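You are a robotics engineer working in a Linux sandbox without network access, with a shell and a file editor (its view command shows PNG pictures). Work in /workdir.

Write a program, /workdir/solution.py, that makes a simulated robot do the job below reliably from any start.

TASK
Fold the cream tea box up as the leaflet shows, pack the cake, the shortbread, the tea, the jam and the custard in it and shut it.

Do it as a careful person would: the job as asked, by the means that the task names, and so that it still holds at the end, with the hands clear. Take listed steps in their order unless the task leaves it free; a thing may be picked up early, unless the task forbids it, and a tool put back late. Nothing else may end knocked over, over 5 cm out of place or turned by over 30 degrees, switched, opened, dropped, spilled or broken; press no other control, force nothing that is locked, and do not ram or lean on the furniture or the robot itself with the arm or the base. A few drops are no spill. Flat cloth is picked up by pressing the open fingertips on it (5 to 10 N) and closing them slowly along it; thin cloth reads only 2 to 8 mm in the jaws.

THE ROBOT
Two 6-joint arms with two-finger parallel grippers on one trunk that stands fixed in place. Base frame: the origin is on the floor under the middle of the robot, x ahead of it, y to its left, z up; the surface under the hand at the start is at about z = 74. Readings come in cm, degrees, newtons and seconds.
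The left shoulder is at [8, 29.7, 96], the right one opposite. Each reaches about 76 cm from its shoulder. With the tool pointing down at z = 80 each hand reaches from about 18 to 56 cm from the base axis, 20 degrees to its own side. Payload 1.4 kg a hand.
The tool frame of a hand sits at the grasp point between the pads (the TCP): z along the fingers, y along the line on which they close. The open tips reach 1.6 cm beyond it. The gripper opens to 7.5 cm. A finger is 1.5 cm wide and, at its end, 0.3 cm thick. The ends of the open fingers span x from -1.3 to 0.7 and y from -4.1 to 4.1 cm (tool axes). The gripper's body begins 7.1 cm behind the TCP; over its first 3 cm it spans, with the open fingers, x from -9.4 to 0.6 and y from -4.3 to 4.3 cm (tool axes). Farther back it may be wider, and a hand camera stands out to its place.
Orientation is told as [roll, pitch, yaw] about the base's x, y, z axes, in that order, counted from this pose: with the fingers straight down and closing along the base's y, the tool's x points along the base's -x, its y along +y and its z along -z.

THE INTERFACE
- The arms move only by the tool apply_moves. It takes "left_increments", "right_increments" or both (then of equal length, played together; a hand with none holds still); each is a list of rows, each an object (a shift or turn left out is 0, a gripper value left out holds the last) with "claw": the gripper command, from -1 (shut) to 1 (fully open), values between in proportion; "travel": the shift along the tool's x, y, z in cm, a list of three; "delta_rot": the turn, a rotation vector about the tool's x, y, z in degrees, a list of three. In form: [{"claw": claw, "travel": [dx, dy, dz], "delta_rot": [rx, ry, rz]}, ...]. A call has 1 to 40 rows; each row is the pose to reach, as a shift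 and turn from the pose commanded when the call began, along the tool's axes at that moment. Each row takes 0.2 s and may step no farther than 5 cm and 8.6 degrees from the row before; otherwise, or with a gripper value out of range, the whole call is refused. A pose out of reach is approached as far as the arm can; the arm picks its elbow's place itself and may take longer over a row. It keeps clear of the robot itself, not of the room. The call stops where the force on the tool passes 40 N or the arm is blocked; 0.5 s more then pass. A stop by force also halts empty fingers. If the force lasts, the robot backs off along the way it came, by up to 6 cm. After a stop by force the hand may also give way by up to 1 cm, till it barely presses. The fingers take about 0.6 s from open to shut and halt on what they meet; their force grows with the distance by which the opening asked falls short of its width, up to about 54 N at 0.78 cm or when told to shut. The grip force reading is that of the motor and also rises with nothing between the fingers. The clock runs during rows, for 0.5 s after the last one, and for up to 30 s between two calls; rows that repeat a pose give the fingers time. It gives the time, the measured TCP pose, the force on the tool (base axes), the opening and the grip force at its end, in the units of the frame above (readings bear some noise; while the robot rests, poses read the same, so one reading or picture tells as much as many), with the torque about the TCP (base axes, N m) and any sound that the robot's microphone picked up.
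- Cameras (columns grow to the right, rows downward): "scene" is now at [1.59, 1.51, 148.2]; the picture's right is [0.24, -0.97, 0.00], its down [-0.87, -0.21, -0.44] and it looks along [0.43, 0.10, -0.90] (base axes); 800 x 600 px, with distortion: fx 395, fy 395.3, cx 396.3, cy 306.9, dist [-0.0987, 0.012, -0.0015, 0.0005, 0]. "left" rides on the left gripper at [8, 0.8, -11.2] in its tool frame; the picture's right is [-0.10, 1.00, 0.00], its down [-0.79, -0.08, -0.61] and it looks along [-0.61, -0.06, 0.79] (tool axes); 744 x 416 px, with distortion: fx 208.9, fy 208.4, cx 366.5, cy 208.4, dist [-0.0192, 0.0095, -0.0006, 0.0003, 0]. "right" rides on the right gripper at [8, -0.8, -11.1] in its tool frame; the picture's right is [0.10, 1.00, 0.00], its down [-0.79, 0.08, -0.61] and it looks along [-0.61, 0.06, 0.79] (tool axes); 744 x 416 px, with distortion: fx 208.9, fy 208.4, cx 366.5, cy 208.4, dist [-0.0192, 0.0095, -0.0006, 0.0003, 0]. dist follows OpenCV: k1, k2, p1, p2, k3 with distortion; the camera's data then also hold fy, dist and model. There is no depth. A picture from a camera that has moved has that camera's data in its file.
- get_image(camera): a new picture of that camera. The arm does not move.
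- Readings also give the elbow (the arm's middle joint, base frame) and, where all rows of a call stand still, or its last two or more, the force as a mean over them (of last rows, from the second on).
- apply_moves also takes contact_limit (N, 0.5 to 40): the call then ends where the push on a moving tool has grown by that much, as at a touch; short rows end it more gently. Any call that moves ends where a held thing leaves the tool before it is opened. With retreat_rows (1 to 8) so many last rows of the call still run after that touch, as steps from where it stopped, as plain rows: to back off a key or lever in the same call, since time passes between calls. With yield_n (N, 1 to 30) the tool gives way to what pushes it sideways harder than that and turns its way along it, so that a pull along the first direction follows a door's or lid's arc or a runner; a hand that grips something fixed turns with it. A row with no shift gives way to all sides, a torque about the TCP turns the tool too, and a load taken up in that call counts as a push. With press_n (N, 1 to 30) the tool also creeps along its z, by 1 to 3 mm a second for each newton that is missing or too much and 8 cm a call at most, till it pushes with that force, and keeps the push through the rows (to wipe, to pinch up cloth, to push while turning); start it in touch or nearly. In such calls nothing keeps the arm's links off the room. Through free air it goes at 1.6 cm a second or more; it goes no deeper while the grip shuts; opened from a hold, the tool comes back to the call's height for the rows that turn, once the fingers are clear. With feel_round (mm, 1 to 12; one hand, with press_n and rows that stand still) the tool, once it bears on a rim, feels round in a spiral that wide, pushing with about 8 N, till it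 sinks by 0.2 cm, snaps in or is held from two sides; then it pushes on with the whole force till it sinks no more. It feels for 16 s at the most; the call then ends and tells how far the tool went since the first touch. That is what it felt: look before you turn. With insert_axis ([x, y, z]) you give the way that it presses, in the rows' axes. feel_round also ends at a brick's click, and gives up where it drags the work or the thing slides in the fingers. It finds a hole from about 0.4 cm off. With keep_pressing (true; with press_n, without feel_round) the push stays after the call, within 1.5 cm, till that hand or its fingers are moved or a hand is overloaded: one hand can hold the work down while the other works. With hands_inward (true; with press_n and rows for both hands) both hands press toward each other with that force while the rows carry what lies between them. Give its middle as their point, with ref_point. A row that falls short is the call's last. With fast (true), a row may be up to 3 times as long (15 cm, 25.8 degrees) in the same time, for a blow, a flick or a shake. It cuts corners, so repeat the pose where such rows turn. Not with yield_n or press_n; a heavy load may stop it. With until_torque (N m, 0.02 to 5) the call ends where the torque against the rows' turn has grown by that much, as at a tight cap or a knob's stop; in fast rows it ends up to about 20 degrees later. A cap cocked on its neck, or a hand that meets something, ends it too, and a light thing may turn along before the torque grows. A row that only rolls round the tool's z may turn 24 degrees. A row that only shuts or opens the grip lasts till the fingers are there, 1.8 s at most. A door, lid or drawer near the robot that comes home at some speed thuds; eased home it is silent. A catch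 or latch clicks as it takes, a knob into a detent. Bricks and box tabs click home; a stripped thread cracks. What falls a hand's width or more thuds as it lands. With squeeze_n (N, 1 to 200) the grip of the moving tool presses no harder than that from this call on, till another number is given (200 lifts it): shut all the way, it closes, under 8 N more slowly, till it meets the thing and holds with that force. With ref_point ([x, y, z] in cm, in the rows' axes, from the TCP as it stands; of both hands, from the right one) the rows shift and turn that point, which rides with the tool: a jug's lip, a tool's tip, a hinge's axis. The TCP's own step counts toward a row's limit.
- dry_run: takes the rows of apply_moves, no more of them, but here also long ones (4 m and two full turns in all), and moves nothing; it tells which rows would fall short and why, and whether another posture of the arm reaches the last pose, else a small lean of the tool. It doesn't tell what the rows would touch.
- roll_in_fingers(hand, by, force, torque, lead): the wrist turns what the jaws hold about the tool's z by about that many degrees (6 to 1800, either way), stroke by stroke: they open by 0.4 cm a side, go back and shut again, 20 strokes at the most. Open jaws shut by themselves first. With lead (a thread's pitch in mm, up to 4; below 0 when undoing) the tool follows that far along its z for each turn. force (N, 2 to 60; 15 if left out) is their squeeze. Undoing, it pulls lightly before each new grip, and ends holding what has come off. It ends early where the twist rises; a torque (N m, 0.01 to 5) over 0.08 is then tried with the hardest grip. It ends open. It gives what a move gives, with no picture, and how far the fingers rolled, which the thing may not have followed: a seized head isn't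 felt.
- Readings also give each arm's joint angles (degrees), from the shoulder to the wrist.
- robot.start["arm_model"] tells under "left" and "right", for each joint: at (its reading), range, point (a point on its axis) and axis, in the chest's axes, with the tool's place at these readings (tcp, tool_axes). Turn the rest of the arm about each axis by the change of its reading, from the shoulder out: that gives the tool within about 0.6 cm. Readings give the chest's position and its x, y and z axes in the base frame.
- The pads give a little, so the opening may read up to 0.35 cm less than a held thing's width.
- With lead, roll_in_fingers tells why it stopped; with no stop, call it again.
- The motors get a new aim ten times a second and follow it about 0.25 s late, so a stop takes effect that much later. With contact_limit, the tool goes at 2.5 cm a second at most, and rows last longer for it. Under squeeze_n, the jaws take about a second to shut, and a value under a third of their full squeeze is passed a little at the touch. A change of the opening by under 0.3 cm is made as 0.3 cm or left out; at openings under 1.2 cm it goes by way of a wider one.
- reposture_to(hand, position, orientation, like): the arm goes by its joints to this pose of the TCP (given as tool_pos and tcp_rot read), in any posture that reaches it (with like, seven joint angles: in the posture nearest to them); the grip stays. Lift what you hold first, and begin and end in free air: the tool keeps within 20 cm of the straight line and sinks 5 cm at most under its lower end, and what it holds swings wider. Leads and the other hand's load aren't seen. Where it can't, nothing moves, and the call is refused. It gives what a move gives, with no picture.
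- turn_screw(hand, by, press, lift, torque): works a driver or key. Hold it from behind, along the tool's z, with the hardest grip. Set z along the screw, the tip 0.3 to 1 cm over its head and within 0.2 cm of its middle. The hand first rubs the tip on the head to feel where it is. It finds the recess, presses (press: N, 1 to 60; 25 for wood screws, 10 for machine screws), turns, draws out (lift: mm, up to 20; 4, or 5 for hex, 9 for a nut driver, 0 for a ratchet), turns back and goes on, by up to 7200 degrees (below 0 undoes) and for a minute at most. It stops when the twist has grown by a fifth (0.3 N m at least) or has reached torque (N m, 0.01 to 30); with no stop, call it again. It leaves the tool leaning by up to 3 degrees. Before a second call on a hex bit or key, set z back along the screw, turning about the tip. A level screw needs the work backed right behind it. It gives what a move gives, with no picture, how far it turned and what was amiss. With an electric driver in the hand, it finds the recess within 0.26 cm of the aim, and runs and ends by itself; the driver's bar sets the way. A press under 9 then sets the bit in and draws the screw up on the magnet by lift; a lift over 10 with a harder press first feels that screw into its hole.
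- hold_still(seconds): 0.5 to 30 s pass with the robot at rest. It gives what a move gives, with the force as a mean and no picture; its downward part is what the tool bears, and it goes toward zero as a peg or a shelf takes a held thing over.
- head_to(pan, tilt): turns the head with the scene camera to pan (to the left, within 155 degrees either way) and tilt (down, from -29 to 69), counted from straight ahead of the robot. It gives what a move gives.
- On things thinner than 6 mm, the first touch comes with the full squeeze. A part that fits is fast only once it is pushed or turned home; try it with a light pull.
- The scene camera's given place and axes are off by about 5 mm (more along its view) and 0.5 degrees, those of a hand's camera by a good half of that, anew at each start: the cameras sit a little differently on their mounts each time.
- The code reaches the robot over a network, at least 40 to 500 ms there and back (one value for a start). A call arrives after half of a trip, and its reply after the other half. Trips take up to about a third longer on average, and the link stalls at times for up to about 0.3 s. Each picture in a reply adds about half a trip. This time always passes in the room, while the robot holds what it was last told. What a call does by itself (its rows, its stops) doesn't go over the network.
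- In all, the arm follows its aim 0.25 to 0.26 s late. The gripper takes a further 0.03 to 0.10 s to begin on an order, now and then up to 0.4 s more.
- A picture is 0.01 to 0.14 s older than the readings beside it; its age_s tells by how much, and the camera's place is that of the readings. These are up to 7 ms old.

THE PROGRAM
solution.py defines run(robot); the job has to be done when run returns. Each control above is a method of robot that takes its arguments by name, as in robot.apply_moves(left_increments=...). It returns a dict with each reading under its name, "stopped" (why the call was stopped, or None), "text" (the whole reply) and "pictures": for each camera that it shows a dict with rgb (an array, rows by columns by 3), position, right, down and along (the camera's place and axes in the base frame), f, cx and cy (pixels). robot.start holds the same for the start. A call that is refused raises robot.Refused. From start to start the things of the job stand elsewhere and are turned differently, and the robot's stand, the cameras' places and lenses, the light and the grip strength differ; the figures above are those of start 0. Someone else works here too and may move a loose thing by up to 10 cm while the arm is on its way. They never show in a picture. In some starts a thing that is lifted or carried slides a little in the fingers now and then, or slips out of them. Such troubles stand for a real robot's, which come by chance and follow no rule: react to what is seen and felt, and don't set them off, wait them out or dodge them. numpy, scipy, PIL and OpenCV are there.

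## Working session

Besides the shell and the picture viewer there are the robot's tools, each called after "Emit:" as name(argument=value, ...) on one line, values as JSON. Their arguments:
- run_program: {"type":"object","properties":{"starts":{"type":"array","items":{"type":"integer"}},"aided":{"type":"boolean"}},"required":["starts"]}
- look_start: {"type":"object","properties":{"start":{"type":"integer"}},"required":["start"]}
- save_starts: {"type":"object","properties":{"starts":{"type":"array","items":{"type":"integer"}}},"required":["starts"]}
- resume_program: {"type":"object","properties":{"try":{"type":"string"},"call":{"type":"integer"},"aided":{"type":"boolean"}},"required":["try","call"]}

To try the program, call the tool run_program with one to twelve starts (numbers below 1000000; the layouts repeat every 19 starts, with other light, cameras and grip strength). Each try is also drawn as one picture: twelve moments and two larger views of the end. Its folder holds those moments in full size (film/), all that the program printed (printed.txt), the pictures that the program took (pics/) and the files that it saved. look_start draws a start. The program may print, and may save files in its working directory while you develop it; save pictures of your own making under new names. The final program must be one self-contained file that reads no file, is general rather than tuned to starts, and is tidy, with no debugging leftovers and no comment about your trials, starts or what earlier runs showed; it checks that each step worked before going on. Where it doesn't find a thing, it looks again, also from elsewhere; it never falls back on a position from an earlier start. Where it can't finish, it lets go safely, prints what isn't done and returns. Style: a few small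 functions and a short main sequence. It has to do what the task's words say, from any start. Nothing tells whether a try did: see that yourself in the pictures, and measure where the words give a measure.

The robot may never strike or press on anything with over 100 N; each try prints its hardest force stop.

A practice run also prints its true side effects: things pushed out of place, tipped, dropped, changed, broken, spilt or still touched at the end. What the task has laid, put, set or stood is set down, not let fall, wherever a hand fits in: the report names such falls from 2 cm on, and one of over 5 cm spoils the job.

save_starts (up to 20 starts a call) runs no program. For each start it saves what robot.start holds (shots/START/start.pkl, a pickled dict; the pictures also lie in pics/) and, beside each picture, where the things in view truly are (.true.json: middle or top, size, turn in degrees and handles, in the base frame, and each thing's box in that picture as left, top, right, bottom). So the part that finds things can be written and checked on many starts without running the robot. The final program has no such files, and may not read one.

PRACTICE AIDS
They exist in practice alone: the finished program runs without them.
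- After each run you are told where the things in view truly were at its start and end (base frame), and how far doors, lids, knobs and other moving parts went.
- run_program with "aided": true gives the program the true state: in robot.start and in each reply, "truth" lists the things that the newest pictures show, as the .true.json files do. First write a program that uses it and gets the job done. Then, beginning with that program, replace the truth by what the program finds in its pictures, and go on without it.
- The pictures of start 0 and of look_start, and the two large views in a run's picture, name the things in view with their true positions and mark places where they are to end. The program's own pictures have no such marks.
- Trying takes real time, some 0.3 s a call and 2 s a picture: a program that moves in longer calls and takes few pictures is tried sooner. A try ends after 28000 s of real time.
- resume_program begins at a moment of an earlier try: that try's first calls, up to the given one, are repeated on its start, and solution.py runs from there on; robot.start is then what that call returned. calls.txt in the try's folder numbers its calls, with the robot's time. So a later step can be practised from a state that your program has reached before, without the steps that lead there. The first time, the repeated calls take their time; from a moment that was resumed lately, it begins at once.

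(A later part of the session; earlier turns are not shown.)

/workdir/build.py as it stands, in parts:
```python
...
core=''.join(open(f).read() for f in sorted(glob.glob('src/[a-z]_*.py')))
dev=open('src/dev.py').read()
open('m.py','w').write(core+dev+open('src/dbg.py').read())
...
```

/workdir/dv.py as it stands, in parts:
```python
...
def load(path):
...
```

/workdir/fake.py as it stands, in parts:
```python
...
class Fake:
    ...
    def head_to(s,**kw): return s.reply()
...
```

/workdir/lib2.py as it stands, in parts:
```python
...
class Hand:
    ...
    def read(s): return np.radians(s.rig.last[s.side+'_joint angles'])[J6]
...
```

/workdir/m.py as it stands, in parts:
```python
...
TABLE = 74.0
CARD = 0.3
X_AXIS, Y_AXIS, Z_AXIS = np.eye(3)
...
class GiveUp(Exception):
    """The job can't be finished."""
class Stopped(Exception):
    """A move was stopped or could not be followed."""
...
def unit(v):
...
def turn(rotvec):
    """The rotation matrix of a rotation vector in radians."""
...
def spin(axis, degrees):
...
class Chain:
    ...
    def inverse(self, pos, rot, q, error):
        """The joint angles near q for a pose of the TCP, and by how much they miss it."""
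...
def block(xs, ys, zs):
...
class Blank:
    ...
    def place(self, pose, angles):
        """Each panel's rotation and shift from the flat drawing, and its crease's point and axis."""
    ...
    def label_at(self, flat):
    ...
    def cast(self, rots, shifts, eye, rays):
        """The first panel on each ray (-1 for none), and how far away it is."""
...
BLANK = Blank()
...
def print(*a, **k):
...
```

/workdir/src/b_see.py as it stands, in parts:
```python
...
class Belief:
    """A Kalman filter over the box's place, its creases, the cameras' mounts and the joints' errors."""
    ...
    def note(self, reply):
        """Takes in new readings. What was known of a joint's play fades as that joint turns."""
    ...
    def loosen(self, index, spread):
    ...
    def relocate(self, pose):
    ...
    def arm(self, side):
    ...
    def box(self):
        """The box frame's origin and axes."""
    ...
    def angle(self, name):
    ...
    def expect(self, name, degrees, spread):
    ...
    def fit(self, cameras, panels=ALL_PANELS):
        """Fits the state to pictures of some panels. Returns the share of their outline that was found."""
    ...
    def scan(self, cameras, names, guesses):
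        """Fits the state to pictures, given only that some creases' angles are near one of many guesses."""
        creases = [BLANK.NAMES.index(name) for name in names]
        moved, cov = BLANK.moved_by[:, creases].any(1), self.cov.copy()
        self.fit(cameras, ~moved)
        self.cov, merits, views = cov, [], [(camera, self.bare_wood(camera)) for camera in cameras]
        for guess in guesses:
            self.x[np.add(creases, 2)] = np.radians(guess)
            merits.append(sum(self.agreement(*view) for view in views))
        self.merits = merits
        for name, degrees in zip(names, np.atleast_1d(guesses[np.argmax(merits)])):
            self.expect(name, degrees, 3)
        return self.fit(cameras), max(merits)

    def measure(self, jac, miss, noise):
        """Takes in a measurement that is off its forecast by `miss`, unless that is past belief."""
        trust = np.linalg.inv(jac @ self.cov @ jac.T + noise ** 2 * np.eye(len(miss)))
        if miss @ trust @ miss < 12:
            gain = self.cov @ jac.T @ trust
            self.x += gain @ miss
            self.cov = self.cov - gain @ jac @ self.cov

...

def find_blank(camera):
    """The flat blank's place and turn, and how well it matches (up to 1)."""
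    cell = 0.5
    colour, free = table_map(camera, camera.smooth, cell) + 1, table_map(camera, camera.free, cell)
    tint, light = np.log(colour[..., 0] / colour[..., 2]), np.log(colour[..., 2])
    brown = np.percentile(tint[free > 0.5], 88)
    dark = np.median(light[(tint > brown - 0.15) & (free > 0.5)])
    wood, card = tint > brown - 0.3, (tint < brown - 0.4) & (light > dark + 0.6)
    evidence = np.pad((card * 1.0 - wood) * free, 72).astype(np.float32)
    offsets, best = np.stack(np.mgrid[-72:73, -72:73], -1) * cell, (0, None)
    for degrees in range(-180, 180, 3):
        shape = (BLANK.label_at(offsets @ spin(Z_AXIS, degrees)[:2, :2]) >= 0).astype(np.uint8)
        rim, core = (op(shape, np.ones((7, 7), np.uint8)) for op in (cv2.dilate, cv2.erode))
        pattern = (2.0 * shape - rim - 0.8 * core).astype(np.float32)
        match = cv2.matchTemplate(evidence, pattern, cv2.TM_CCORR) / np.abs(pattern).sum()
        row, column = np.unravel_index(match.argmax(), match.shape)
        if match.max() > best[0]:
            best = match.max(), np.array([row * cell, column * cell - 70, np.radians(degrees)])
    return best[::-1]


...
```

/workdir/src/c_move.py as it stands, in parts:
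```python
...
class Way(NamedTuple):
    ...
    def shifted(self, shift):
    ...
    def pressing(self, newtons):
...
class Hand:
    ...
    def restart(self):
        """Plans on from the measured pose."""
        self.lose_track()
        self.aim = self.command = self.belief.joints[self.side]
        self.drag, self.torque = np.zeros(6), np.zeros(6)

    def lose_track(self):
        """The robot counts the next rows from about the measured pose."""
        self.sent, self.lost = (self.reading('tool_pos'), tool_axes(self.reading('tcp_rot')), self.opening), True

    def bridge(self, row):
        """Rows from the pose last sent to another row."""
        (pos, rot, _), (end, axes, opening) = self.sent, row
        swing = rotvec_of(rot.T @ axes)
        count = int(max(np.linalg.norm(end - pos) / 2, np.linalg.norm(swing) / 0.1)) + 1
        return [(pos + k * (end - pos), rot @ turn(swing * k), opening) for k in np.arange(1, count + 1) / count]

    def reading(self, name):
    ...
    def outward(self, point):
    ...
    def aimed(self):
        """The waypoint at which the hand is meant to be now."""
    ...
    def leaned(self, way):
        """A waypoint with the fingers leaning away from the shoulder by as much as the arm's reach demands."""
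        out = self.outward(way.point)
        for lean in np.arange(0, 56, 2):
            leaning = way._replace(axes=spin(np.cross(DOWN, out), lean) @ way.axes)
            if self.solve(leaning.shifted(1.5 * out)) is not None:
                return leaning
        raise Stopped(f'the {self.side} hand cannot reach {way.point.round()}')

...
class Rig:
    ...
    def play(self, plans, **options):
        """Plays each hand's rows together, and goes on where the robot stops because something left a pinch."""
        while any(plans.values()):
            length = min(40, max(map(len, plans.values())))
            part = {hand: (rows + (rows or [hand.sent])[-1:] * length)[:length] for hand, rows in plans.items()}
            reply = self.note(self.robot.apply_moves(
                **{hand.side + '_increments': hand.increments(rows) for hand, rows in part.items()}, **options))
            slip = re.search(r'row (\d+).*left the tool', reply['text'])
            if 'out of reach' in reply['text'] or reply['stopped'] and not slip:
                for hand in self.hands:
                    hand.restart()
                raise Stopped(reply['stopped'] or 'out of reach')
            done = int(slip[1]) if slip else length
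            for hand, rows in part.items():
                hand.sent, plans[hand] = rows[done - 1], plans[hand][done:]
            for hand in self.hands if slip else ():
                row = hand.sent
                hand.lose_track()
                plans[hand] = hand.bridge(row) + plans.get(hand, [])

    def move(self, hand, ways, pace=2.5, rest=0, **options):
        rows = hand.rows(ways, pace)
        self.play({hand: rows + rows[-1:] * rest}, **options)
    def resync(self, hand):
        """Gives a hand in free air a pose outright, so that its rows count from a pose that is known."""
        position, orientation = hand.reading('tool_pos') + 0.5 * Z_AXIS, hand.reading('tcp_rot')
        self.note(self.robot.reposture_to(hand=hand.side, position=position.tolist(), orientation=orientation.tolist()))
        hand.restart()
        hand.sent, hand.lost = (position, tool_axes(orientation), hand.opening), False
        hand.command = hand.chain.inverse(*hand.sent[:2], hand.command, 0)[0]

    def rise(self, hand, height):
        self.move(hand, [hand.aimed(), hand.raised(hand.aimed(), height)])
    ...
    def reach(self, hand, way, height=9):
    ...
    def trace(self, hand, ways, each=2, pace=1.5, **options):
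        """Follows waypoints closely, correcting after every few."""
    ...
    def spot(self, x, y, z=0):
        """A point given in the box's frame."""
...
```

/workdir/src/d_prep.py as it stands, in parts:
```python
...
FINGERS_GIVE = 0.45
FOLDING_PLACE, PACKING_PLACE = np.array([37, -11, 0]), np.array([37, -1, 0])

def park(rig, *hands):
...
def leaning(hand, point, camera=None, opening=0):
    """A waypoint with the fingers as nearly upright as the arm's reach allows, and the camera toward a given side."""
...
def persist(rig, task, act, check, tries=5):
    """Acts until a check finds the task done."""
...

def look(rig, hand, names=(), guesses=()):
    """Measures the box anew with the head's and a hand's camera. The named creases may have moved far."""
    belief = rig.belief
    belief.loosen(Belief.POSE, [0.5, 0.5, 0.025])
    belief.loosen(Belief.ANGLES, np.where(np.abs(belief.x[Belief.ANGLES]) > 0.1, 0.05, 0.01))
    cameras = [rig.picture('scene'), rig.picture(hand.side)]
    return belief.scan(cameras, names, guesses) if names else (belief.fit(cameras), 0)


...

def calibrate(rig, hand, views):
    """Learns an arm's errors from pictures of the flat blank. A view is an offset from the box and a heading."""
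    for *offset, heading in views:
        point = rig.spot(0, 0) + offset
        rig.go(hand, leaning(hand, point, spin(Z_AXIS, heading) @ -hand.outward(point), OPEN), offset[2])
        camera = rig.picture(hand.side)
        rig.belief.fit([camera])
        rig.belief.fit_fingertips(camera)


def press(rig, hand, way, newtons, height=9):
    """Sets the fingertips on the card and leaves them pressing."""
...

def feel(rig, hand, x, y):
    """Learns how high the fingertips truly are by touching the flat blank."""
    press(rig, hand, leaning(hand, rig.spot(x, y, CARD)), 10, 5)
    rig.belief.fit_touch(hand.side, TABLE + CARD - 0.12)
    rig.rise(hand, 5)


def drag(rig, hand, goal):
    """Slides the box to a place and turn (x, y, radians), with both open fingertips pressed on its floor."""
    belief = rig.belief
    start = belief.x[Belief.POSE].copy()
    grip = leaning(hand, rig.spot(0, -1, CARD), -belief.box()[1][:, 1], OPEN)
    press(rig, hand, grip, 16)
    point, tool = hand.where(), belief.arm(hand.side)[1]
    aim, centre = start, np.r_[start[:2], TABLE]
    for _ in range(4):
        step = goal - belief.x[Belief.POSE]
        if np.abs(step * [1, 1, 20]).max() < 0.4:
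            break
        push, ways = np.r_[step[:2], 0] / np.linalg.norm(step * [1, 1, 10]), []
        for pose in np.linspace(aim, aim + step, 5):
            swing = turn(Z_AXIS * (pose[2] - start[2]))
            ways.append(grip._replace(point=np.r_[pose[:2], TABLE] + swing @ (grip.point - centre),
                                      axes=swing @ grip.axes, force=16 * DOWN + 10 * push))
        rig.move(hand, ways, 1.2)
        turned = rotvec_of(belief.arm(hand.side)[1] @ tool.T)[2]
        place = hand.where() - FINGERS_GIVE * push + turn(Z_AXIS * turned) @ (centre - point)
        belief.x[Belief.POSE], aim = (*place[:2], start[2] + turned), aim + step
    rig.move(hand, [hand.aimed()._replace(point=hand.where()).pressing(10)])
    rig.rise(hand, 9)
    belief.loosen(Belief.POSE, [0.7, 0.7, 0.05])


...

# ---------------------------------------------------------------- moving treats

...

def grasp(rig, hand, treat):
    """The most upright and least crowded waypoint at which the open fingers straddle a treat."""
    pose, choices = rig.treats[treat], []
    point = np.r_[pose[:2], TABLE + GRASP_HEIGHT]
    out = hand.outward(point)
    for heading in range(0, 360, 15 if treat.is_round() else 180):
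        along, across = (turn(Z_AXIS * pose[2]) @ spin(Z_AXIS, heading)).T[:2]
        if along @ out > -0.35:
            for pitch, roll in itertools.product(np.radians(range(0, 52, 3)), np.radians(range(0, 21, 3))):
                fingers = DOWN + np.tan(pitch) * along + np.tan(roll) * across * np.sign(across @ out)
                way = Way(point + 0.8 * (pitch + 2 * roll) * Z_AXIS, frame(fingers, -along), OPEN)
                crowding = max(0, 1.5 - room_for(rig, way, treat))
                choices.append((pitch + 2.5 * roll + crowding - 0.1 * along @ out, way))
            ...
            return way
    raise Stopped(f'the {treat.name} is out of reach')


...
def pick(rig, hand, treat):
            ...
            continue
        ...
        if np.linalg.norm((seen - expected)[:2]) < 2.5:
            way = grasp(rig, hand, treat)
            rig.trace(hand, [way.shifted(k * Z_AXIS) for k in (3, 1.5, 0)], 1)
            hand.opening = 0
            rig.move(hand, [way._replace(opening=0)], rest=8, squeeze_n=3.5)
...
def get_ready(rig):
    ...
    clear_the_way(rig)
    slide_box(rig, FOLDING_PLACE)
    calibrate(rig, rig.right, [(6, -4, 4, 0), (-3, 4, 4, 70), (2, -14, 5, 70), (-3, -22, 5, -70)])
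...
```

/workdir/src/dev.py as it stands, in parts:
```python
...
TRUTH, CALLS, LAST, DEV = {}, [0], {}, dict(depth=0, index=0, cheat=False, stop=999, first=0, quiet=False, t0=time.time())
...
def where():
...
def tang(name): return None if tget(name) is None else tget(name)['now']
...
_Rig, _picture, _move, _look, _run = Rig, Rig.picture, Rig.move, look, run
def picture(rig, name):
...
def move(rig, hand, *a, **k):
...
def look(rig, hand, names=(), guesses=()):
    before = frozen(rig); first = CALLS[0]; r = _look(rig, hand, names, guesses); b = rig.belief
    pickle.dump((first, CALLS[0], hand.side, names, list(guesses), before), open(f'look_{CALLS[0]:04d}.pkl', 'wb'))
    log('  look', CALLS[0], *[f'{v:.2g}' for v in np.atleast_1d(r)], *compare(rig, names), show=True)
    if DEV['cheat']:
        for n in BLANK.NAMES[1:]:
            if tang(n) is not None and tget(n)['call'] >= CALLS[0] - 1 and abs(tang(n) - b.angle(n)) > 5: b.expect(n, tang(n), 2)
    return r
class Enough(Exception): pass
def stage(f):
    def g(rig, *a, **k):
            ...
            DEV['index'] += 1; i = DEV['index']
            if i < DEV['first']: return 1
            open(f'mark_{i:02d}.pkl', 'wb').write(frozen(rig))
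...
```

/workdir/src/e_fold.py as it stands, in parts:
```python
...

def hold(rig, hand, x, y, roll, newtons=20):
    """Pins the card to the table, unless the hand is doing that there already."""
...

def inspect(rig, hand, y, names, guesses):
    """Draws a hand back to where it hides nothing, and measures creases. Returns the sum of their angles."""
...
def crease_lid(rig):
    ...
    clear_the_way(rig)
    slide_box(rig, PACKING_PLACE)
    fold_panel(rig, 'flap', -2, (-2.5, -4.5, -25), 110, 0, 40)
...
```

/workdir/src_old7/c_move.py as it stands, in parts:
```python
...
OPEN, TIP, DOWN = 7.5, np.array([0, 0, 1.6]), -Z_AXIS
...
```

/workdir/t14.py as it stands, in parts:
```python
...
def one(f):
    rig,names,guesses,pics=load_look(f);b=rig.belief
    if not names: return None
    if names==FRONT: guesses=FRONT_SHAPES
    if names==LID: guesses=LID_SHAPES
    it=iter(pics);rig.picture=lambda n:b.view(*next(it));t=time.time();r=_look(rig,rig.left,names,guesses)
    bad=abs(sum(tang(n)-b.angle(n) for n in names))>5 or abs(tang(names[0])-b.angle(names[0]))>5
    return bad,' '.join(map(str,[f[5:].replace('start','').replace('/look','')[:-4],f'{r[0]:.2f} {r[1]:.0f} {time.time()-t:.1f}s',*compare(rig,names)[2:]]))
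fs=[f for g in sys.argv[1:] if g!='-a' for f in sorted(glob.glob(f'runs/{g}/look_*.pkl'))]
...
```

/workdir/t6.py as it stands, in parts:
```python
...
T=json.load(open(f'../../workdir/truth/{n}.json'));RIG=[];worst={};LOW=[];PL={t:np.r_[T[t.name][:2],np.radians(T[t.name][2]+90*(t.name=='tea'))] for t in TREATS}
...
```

```bash
cd /workdir && python3 - <<'E'
s=open('src/c_move.py').read()
s=s.replace("raise Stopped(f'the {self.side} hand cannot reach {way.point.round()}')","raise self.out_of_reach(way)")
s=s.replace('''        self.drag, self.torque = np.zeros(6), np.zeros(6)

''','''        self.drag, self.torque = np.zeros(6), np.zeros(6)
        self.commit()

    def commit(self):
        """Notes that all that was planned has been played."""
        self.played = self.aim, self.command, self.drag, self.torque, self.opening

    def out_of_reach(self, way):
        """Drops what was planned and not played, and returns the exception that says why."""
        self.aim, self.command, self.drag, self.torque, self.opening = self.played
        return Stopped(f'the {self.side} hand cannot reach {way.point.round()}')

''',1)
s=s.replace('''                plans[hand] = hand.bridge(row) + plans.get(hand, [])
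''','''                plans[hand] = hand.bridge(row) + plans.get(hand, [])
        for hand in plans:
            hand.commit()
''')
s=s.replace('''        hand.command = hand.chain.inverse(*hand.sent[:2], hand.command, 0)[0]
''','''        hand.command = hand.chain.inverse(*hand.sent[:2], hand.command, 0)[0]
        hand.commit()
''')
open('src/c_move.py','w').write(s)

s=open('src/b_see.py').read()
s=s.replace('''def find_blank(camera):
    """The flat blank's place and turn, and how well it matches (up to 1)."""''','''def find_blank(camera, angles):
    """The place and turn of the blank, folded to some angles, and how well it matches there (up to 1)."""''')
s=s.replace('''    offsets, best = np.stack(np.mgrid[-72:73, -72:73], -1) * cell, (0, None)
    for degrees in range(-180, 180, 3):
        shape = (BLANK.label_at(offsets @ spin(Z_AXIS, degrees)[:2, :2]) >= 0).astype(np.uint8)
''','''    offsets, best = np.arange(-72, 73) * cell, (0, None)
    rays = unit(block(offsets + 37, offsets - 10, [TABLE + CARD]) - camera.eye)
    for degrees in range(-180, 180, 4):
        placed = BLANK.place((37, -10, np.radians(degrees)), angles)
        shape = (BLANK.cast(*placed[:2], camera.eye, rays)[0] >= 0).astype(np.uint8).reshape(145, 145)
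''')
s=s.replace('''        creases = [BLANK.NAMES.index(name) for name in names]
        moved, cov''','''        if not names:
            return self.fit(cameras)
        creases = [BLANK.NAMES.index(name) for name in names]
        moved, cov''')
s=s.replace("return self.fit(cameras), max(merits)","return self.fit(cameras)")
open('src/b_see.py','w').write(s)

s=open('src/d_prep.py').read()
old=s[s.index("def look(rig"):s.index("def calibrate")]
new='''def find_box(rig, names=(), guesses=()):
    """Seeks the box all over the table with the head camera, turning the head if need be."""
    belief = rig.belief
    park(rig, *rig.hands)
    for pan, tilt in ((3, 62), (-15, 62), (3, 50), (20, 62)):
        rig.note(rig.robot.head_to(pan=pan, tilt=tilt))
        camera = rig.picture('scene')
        pose, match = find_blank(camera, belief.x[Belief.ANGLES])
        if match > 0.3:
            belief.relocate(pose)
            if belief.bears_out([camera], names, guesses):
                return
    raise GiveUp('could not find the box')


def look(rig, hand, names=(), guesses=()):
    """Measures the box anew with the head's and a hand's camera. The named creases may have moved far."""
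    belief = rig.belief
    belief.loosen(Belief.POSE, [0.5, 0.5, 0.025])
    belief.loosen(Belief.ANGLES, np.where(np.abs(belief.x[Belief.ANGLES]) > 0.1, 0.05, 0.01))
    if not belief.bears_out([rig.picture('scene'), rig.picture(hand.side)], names, guesses):
        find_box(rig, names, guesses)


'''
s=s.replace(old,new)
old=s[s.index("def drag(rig"):s.index("# ---------------------------------------------------------------- moving treats")]
new='''def drag(rig, hand, points):
    """Presses both open fingertips on the card and takes it along points. Returns where the first point has got to."""
    grip = leaning(hand, points[0], -rig.belief.box()[1][:, 1], OPEN)
    press(rig, hand, grip, 16)
    offset, ahead, reached = points[0] - hand.where(), np.zeros(3), points[0]
    for point in list(points[1:]) + [points[-1]] * 3:
        step = (point - reached) * [1, 1, 0]
        if np.linalg.norm(step) > 0.4:
            way = grip._replace(point=point + ahead, force=16 * DOWN + 10 * unit(step))
            rig.move(hand, [hand.aimed()._replace(force=way.force), way], 1.2)
            reached = hand.where() + offset - FINGERS_GIVE * unit(step)
            ahead = ahead + (point - reached) * [1, 1, 0]
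    rig.move(hand, [hand.aimed()._replace(point=hand.where()).pressing(10)])
    rig.rise(hand, 9)
    rig.belief.loosen(Belief.POSE, [0.7, 0.7, 0.04])
    return reached


def shift_box(rig, step):
    park(rig, rig.left)
    start = rig.spot(0, -1, CARD)
    rig.belief.x[:2] += (drag(rig, rig.right, [start, start + step]) - start)[:2]


def turn_box(rig, pivot, radians):
    """Pins the card with the left hand, and drags it round that point with the right one."""
    centre, start = rig.spot(*pivot, CARD), rig.spot(0, pivot[1] - 21, CARD)
    hold(rig, rig.left, *pivot, -20, 14)
    shares = np.linspace(0, 1, 2 + int(abs(radians) / 0.25))
    end = drag(rig, rig.right, [centre + turn(Z_AXIS * radians * k) @ (start - centre) for k in shares])
    turned = np.angle(complex(*(end - centre)[:2]) / complex(*(start - centre)[:2]))
    rig.belief.x[Belief.POSE] = *(centre + turn(Z_AXIS * turned) @ (rig.spot(0, 0) - centre))[:2], rig.belief.x[2] + turned


def slide_box(rig, goal, pivot):
    """Squares the box up to the robot and brings it to a place. It may be turned about a point on its card."""
    def shortfall():
        askew = abs(rig.belief.x[2]) > 0.055
        point = pivot if askew else (0, 0)
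        return askew, np.r_[goal + point - rig.spot(*point)[:2], 0]

    def act():
        askew, step = shortfall()
        if askew and np.linalg.norm(step) < 3:
            turn_box(rig, pivot, -rig.belief.x[2])
        else:
            shift_box(rig, step)

    def there():
        askew, step = shortfall()
        return not askew and np.abs(step * [1, 0.7, 0]).max() < 1

    if not there():
        persist(rig, 'slide the box into place', act, lambda: look(rig, rig.right) or there(), 9)


'''
s=s.replace(old,new)
s=s.replace("np.array([37, -11, 0]), np.array([37, -1, 0])","np.array([37, -11]), np.array([37, -1])")
s=s.replace("slide_box(rig, FOLDING_PLACE)","slide_box(rig, FOLDING_PLACE, (-2.5, 11))")
e=open('src/e_fold.py').read()
hold=e[e.index("def hold("):e.index("def inspect")]
e=e.replace(hold,'').replace("slide_box(rig, PACKING_PLACE)","slide_box(rig, PACKING_PLACE, (-2.5, 1))")
open('src/e_fold.py','w').write(e)
s=s.replace("def feel(rig",hold+"def feel(rig")
s=s.replace('''    raise Stopped(f'the {treat.name} is out of reach')
''','''    nudge(rig, hand, treat)
    raise Stopped(f'the {treat.name} had to be turned first')
''')
s=s.replace('''def grasp(rig''','''def nudge(rig, hand, treat):
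    """Pushes a far treat's end, so that it turns lengthwise to the arm."""
    pose = rig.treats[treat]
    middle = np.r_[pose[:2], TABLE + 0.9]
    out = hand.outward(middle)
    along, across = (axis * np.sign(axis @ out) for axis in turn(Z_AXIS * pose[2]).T[:2])
    end = middle + along * (treat.size[0] / 2 - 1.2) - across * treat.size[1] / 2
    way = leaning(hand, end + 2.5 * across, np.cross(Z_AXIS, out))
    rig.reach(hand, way.shifted(3 * Z_AXIS - 4.5 * across))
    rig.trace(hand, [way.shifted(-k * across) for k in (4.5, 3, 1.5, 0, 2)], 1)


def grasp(rig''')
s=s.replace('''            way = grasp(rig, hand, treat)
            rig.trace''','''            way = grasp(rig, hand, treat)
            rig.reach(hand, way.shifted(3.5 * Z_AXIS), 0)
            rig.trace''').replace("for k in (3, 1.5, 0)], 1)","for k in (1.5, 0)], 1)")
open('src/d_prep.py','w').write(s)

s=open('src/b_see.py').read()
s=s.replace('''    def measure(self''','''    def bears_out(self, cameras, names, guesses):
        """Whether pictures show the box about where it is believed to be. Only then is the state fitted to them."""
        kept = self.x.copy(), self.cov.copy()
        self.share = self.scan(cameras, names, guesses)
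        if self.share > 0.35:
            return True
        self.x, self.cov = kept
        return False

    def measure(self''')
open('src/b_see.py','w').write(s)
s=open('src/f_pack.py').read()
s=s.replace("slide_box(rig, PACKING_PLACE)","slide_box(rig, PACKING_PLACE, (-2.5, 1))")
open('src/f_pack.py','w').write(s)
s=open('src/dev.py').read()
s=s.replace("r = _look(rig, hand, names, guesses); b","_look(rig, hand, names, guesses); b").replace("*[f'{v:.2g}' for v in np.atleast_1d(r)]","f'{b.share:.2f}'").replace("b.expect(n, tang(n), 2)\n    return r\n","b.expect(n, tang(n), 2)\n")
s=s.replace("            if i < DEV['first']: return 1","            if i < DEV['first']: return None")
open('src/dev.py','w').write(s)
s=open('t14.py').read()
s=s.replace("r=_look(rig,rig.left,names,guesses)","redo(rig,names,guesses)").replace("f'{r[0]:.2f} {r[1]:.0f} {time.time()-t:.1f}s'","f'{b.share:.2f} {time.time()-t:.1f}s'")
open('t14.py','w').write(s)
E
cat >> src/dbg.py <<'E'
def redo(rig,names,guesses):
    global find_box
    kept,find_box=find_box,lambda *a:None
    _look(rig,rig.left,names,guesses);find_box=kept
E
cat t6.py | head -70
```

```text
"""t6.py START: the whole job on the kinematic stand-in, with clearances"""
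from fake import *
from col import clearance,walls
import m,sys,glob,os
os.chdir('v');DEV['quiet']=True
n=int(sys.argv[1]);last=int(sys.argv[2]) if len(sys.argv)>2 else 999
s=pickle.load(open(f'../shots/{n}/start.pkl','rb'));f=Fake(s);DEV['stop']=last
T=json.load(open(f'../../workdir/truth/{n}.json'));RIG=[];worst={};LOW=[];PL={t:np.r_[T[t.name][:2],np.radians(T[t.name][2]+90*(t.name=='tea'))] for t in TREATS}
def hook(f):
    rig=RIG[0];q={h.side:f.q[h.side]-h.torque/h.STIFFNESS for h in(rig.left,rig.right)};k=(DEV['index'],m.where().split('+')[0]);f.n=getattr(f,'n',0)+1
    if f.n%2 and last>12: worst[k]=min(worst.get(k,(99,'')),clearance(f.ch,q,f.w))
    if DEV['index']>=12 and k[1] not in('pick','put'):
        t,R=f.ch['left'].forward(f.q['left'])[:2];P=np.vstack([p+j*(np.roll(p,sh,0)-p) for p in hand_shape(f.w['left']) for sh in(1,2,4) for j in(0,.33,.67)])@R.T+t;LOW.append(P[P[:,2]<TABLE+3.0])
f.hook=hook;b=m.begin
def begin(robot): RIG.append(b(robot));return RIG[0]
m.begin=begin;m.log=lambda *a,**k:0;Rig.picture=lambda r,n:n;Belief.fit=lambda *a:1;Belief.fit_fingertips=Belief.fit_touch=lambda *a:0
m.find_blank=lambda c:(np.array([*T['box'][:2],np.radians(T['box'][2])]),1);m.find_treat=lambda c,t:PL[t].copy()
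def room(c):
    g=table_grid(1,0);return np.minimum(g[...,0]-T['near'],T['left']-g[...,1])
m.table_room=room;m.holds=lambda *a:True
_put=m.put
def put(rig,hand,treat,way,h):
    g=m.grasp(rig,hand,treat);z=g.axes[:,2];r=_put(rig,hand,treat,way,h)
    if h<5 or abs(z[2])<.99: print(f'  {treat.name[:4]} {PL[treat][:2].round()}->{way.point[:2].round()} lean {np.degrees(np.arccos(-z[2])):.0f} roll {np.degrees(np.arcsin(g.axes[2,1])):.0f} room {m.room_for(rig,g,treat):.1f}',end=';')
    PL[treat]=np.r_[way.point[:2],np.arctan2(way.axes[1,0],way.axes[0,0])];return r
m.put=put
_drag=m.drag
def drag(rig,hand,goal): _drag(rig,hand,goal);rig.belief.x[:3]=goal
m.drag=drag
NEXT={'side':[20,83],'ear':[85],'top':[14],'flap':[17,51],'wing':[17,95],'back':[19]};count={}
def scan(b,cams,names,guesses):
    k=count[tuple(names)]=count.get(tuple(names),-1)+1
    if len(names)==1: b.expect(names[0],NEXT[names[0].split()[-1]][k],1)
    else:
        for nm,v in zip(names,[(50,35,14),(90,72,108),(90,90,90)][k] if len(names)==3 else (90,90)): b.expect(nm,v,1)
        RIG[0].clicks+=1
    return 1,1
Belief.scan=scan
t=time.time();m.run(f);print('\nstart',n,'robot s',round(f.t),'cpu',round(time.time()-t))
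if last>12:
    print(*[f'{k} {v[0]} {v[1]}\n' for k,v in worst.items() if v[0]<2.5])
    P=np.vstack(LOW);print('max y of low hand by x:',{x:round(float(P[np.abs(P[:,0]-x)<=2.5,1].max(initial=-99)),1) for x in range(20,60,5)})
```

```bash
cd /workdir && python3 - <<'E'
import json,numpy as np
for n in range(19):
    T=json.load(open(f'truth/{n}.json'));x,y,a=T['box'];c,s=np.cos(np.radians(a)),np.sin(np.radians(a));P=lambda u,v:np.array([x+c*u-s*v,y+s*u+c*v])
    L,R=P(-5,11),P(3,-10);print(n,T['box'],'near',T['near'],'L reach %.0f'%np.linalg.norm(L-[8,29.7]),'R',R.round(),'reach %.0f'%np.linalg.norm(R-[8,-29.7]),'after',(R+[-3,10]).round(),{k:v for k,v in T.items() if k in('leaflet','left')})
E
```

```text
0 [34.6, -9.9, 27.0] near 20.0 L reach 36 R [ 42. -17.] reach 36 after [39. -7.] {'left': 55.0}
1 [33.1, -22.9, -3.0] near 20 L reach 46 R [ 36. -33.] reach 28 after [ 33. -23.] {'left': 36}
2 [42.8, -23.3, -8.0] near 21.0 L reach 52 R [ 44. -34.] reach 37 after [ 41. -24.] {'left': 40.0}
3 [38.4, -22.6, 19.0] near 21.0 L reach 49 R [ 44. -31.] reach 37 after [ 41. -21.] {'left': 34.0}
4 [32.5, -9.1, -33.0] near 20.0 L reach 38 R [ 30. -19.] reach 24 after [27. -9.] {'left': 49.0}
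5 [45.4, -21.0, -48.0] near 26 L reach 58 R [ 40. -30.] reach 32 after [ 37. -20.] {'left': 45}
6 [41.8, -16.9, -5.0] near 21.0 L reach 46 R [ 44. -27.] reach 36 after [ 41. -17.] {'left': 44.0}
7 [48.2, -12.0, -4.0] near 28 L reach 47 R [ 50. -22.] reach 43 after [ 47. -12.] {'left': 48}
8 [34.8, -15.5, 5.0] near 22.0 L reach 40 R [ 39. -25.] reach 31 after [ 36. -15.] {'left': 44.0}
9 [39.3, -10.7, -3.0] near 19.0 L reach 40 R [ 42. -21.] reach 35 after [ 39. -11.] {'left': 49.0}
10 [44.5, -21.6, 7.0] near 25.0 L reach 51 R [ 49. -31.] reach 41 after [ 46. -21.] {'left': 33.0}
11 [40.7, -27.3, -16.0] near 20.0 L reach 55 R [ 41. -38.] reach 34 after [ 38. -28.] {'left': 34.0}
12 [35.7, -11.5, 6.0] near 21.0 L reach 38 R [ 40. -21.] reach 33 after [ 37. -11.] {'left': 40.0}
13 [41.0, -4.9, 31.0] near 22 L reach 36 R [ 49. -12.] reach 44 after [46. -2.] {'left': 55}
14 [31.5, -12.4, -5.0] near 20.0 L reach 36 R [ 34. -23.] reach 27 after [ 31. -13.] {'left': 49.0}
15 [36.2, -4.6, -17.0] near 20 L reach 35 R [ 36. -15.] reach 32 after [33. -5.] {'left': 50}
16 [28.1, -14.9, -6.0] near 20.0 L reach 37 R [ 30. -25.] reach 23 after [ 27. -15.] {'left': 50.0}
17 [45.8, -20.6, -22.0] near 20.0 L reach 53 R [ 45. -31.] reach 37 after [ 42. -21.] {'left': 37.0}
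18 [45.8, -19.4, 6.0] near 21.0 L reach 50 R [ 50. -29.] reach 42 after [ 47. -19.] {'left': 44.0}
```

```bash
cd /workdir && wc -l src/*.py && cat src/a_geo.py
```

```text
  214 src/a_geo.py
  478 src/b_see.py
  238 src/c_move.py
  323 src/d_prep.py
   28 src/dbg.py
  135 src/dev.py
  265 src/e_fold.py
   81 src/f_pack.py
   16 src/g_main.py
 1778 total
"""Folds the cream tea box, packs it and shuts it.

Lengths are in cm. The box's own frame has its origin on the table under the middle of the
floor panel, with X toward the box's left side, Y toward its front wall and Z up.
"""
import itertools
import re
from typing import NamedTuple

import cv2
import numpy as np
from scipy.spatial.transform import Rotation

TABLE = 74.0
CARD = 0.3
X_AXIS, Y_AXIS, Z_AXIS = np.eye(3)
DOWN = -Z_AXIS
OPEN = 7.5
TIP = np.array([0, 0, 1.6])


class GiveUp(Exception):
    """The job can't be finished."""


class Stopped(Exception):
    """A move was stopped or could not be followed."""


# ---------------------------------------------------------------- geometry

def unit(v):
    v = np.asarray(v, float)
    return v / np.linalg.norm(v, axis=-1, keepdims=True)


def turn(rotvec):
    """The rotation matrix of a rotation vector in radians."""
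    angle = np.sqrt(rotvec[0] ** 2 + rotvec[1] ** 2 + rotvec[2] ** 2)
    if angle < 1e-9:
        return np.eye(3)
    x, y, z = np.asarray(rotvec) / angle
    k = np.array([[0, -z, y], [z, 0, -x], [-y, x, 0]])
    return np.eye(3) + np.sin(angle) * k + (1 - np.cos(angle)) * k @ k


def spin(axis, degrees):
    return turn(np.asarray(axis, float) * np.radians(degrees))


def rotvec_of(matrix):
    return Rotation.from_matrix(matrix).as_rotvec()


def frame(z, x):
    """Tool axes with the fingers along z and the camera's side as near to x as can be."""
    z = unit(z)
    x = unit(x - z * np.dot(x, z))
    return np.c_[x, np.cross(z, x), z]


def tool_axes(roll_pitch_yaw):
    return Rotation.from_euler('xyz', roll_pitch_yaw, degrees=True).as_matrix() @ np.diag([-1., 1, -1])


class Chain:
    """One arm's kinematics."""
    JOINTS = [0, 1, 3, 4, 5, 6]

    def __init__(self, start, side):
        model, chest = start['arm_model'][side], np.round(start['chest position'], 1)
        self.home = np.radians(model['at'])[self.JOINTS]
        self.low, self.high = np.radians(model['range'])[self.JOINTS].T
        self.points = np.array(model['point'])[self.JOINTS] + chest
        self.axes = unit(np.array(model['axis'])[self.JOINTS])
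        self.tcp = np.array(model['tcp']) + chest
        self.tool = Rotation.from_matrix(np.array(model['tool_axes']).T).as_matrix()

    def forward(self, q):
        """The TCP, the tool's axes, and a point on and the axis of each joint."""
        rot, shift, points, axes = np.eye(3), np.zeros(3), [], []
        for point, axis, angle in zip(self.points, self.axes, q - self.home):
            points.append(rot @ point + shift)
            axes.append(rot @ axis)
            rot = rot @ turn(axis * angle)
            shift = points[-1] - rot @ point
        return rot @ self.tcp + shift, rot @ self.tool, np.array(points), np.array(axes)

    def guess(self, pos, rot):
        """Joint angles from which to seek a pose."""
        out = pos - rot @ [4.4, 0, 18] - self.points[0]
        q = np.r_[np.arctan2(out[1], out[0]) * self.axes[0, 2], np.radians([30, 70, 80, 90, 0])]
        _, tool, _, axes = self.forward(q)
        q[5] = np.arctan2(np.cross(tool[:, 0], rot[:, 0]) @ axes[5], tool[:, 0] @ rot[:, 0])
        return q

    def inverse(self, pos, rot, q, error):
        """The joint angles near q for a pose of the TCP, and by how much they miss it."""
        for _ in range(40):
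            tcp, tool, points, axes = self.forward(q)
            miss = np.r_[pos - tcp, 20 * rotvec_of(rot @ tool.T)]
            if np.abs(miss).max() < 0.005:
                break
            jac = np.c_[np.cross(axes, tcp - points), 20 * axes].T
            step = np.linalg.solve(jac.T @ jac + 0.05 * np.eye(6), jac.T @ miss)
            q = np.clip(q + step * min(1, 0.4 / np.abs(step).max()), self.low + error, self.high + error)
        return q, np.abs(miss).max()


def block(xs, ys, zs):
    return np.array([(x, y, z) for x in xs for y in ys for z in zs], float)


def hand_shape(opening):
    """The corners of the hand's convex parts, in tool axes."""
    parts = []
    for sign in (1, -1):
        blade = np.vstack([block((-0.6, 0.6), (0, 0.3), [1.6]), block((-3.4, 0.6), (0, 1.4), [-1.6]),
                           block((-5.6, 0.6), (0, 2.6), [-3.8]), block((-5.6, 0.6), (0, 3.0), [-5.5])])
        root = np.vstack([block((-9.4, 0.6), (0, 3.6), (-7.1, -5.4)), block([-5.6], (0, 2.6), [-3.8])])
        parts += [(part + [0, opening / 2, 0]) * [1, sign, 1] for part in (blade, root)]
    return parts + [block((-9.4, 0.6), (-4.3, 4.3), (-10.1, -7.1)), block((-7.6, -1.4), (-3, 3), (-20, -10.1)),
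                    block((-1.4, 10), (-2.2, 2.2), (-14.2, -10.6))]


# ---------------------------------------------------------------- the blank

def both_halves(half):
    return half + [(-x, y) for x, y in half[::-1]]


def blank_panels():
    """For each panel: its parent, a point on its crease, the way out from there, its outline."""
    panels = {
        'floor': (None, (0, 0), (0, 0), both_halves([(9.65, -8.15), (9.65, 8.15)])),
        'front': ('floor', (0, 8.15), (0, 1), both_halves([(9.65, 8.15), (9.7, 13.46)])),
        'top': ('front', (0, 13.46), (0, 1), both_halves([(9.4, 13.46), (9.4, 14.13)])),
        'inner': ('top', (0, 14.13), (0, 1), both_halves(
            [(9.35, 14.13), (9.1, 19.1), (6.9, 19.1), (6.8, 19.4), (3.6, 19.4), (3.5, 19.1)])),
        'back': ('floor', (0, -8.15), (0, -1), both_halves([(9.6, -8.15), (9.6, -13.46)])),
        'lid': ('back', (0, -13.46), (0, -1), both_halves([(9.2, -13.46), (9.2, -28.76)])),
        'flap': ('lid', (0, -28.76), (0, -1), both_halves([(8.75, -28.76), (7.55, -33.25)]))}
    side = [(9.65, -7.82), (14.97, -7.82), (14.97, 7.82), (9.65, 7.82)]
    ear = [(9.95, 7.82), (14.8, 7.82), (14.8, 11.9), (13.75, 13.65), (9.95, 13.65)]
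    wing = [(9.2, -14.1), (10.2, -14.4), (11.2, -15.2), (12.4, -16.7), (13.7, -19.1), (13.7, -26.4), (9.2, -28.1)]
    for s, name in ((1, 'left'), (-1, 'right')):
        panels[name + ' side'] = ('floor', (s * 9.65, 0), (s, 0), np.array(side) * [s, 1])
        panels[name + ' front ear'] = (name + ' side', (0, 7.82), (0, 1), np.array(ear) * [s, 1])
        panels[name + ' back ear'] = (name + ' side', (0, -7.82), (0, -1), np.array(ear) * [s, -1])
        panels[name + ' wing'] = ('lid', (s * 9.2, 0), (s, 0), np.array(wing) * [s, 1])
    return panels


class Blank:
    """The card as hinged panels, with the edges and lines that a camera can see on it."""
    PANELS = blank_panels()
    NAMES = list(PANELS)
    SCALE, CORNER = 20, np.array([-18, -36])

    def __init__(self):
        self.labels = np.full((58 * self.SCALE, 36 * self.SCALE), -1, np.int16)
        self.moved_by = np.eye(len(self.NAMES), dtype=bool)
        edges = []
        lines = [(0, (s * 3.7, 7.45), (s * 7.0, 7.45)) for s in (1, -1)]
        for i, (parent, point, out, outline) in enumerate(self.PANELS.values()):
            outline = np.array(outline, float)
            cv2.fillPoly(self.labels, [np.int32((outline - self.CORNER) * self.SCALE)], i)
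            edges += [(i, a, b) for a, b in zip(outline, np.roll(outline, -1, 0))]
            if parent:
                self.moved_by[i] |= self.moved_by[self.NAMES.index(parent)]
                if self.NAMES[i] not in ('top', 'inner'):
                    lines.append((i, *outline[np.abs((outline - point) @ out) < 0.01]))
        samples = [(i, is_line, *point, *unit(np.subtract(b, a)))
                   for is_line, group in enumerate((edges, lines)) for i, a, b in group
                   for point in self.along(np.array(a), np.array(b))]
        samples = np.array(samples)
        self.panel, self.is_line = samples[:, 0].astype(int), samples[:, 1] > 0
        self.point, self.tangent = (np.c_[samples[:, k:k + 2], np.zeros(len(samples))] for k in (2, 4))
        aside = np.cross(self.tangent, Z_AXIS)
        left, right = (self.label_at((self.point + k * aside)[:, :2]) < 0 for k in (0.12, -0.12))
        self.cut_face = aside * (left * 1.0 - right)[:, None]

    @staticmethod
    def along(a, b):
        count = int(np.linalg.norm(b - a) / 0.7)
        return [a + (b - a) * (k + 0.5) / count for k in range(count)]

    def place(self, pose, angles):
        """Each panel's rotation and shift from the flat drawing, and its crease's point and axis."""
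        rots, shifts = [turn(Z_AXIS * pose[2])], [np.array([pose[0], pose[1], TABLE + CARD / 2])]
        pivots, axes = [shifts[0]], [Z_AXIS]
        for (parent, point, out, _), angle in zip(list(self.PANELS.values())[1:], angles):
            k, point, axis = self.NAMES.index(parent), np.array([*point, 0]), np.array([out[1], -out[0], 0])
            pivots.append(rots[k] @ point + shifts[k])
            axes.append(rots[k] @ axis)
            rots.append(rots[k] @ turn(axis * angle))
            shifts.append(pivots[-1] - rots[-1] @ point)
        return np.array(rots), np.array(shifts), np.array(pivots), np.array(axes)

    def label_at(self, flat):
        cells = np.clip((flat - self.CORNER) * self.SCALE, 0, np.array(self.labels.shape[::-1]) - 1).astype(int)
        return self.labels[cells[..., 1], cells[..., 0]]

    def cast(self, rots, shifts, eye, rays):
        """The first panel on each ray (-1 for none), and how far away it is."""
        starts = np.einsum('pji,pj->pi', rots, eye - shifts)[:, None]
        rays = rays @ rots
        far = -starts[..., 2] / np.where(np.abs(rays[..., 2]) < 1e-6, 1e-6, rays[..., 2])
        labels = self.label_at(starts[..., :2] + rays[..., :2] * far[..., None])
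        far[(labels != np.arange(len(rots))[:, None]) | (far < 0)] = np.inf
        return np.where(np.isfinite(far.min(0)), far.argmin(0), -1), far.min(0)


BLANK = Blank()
```

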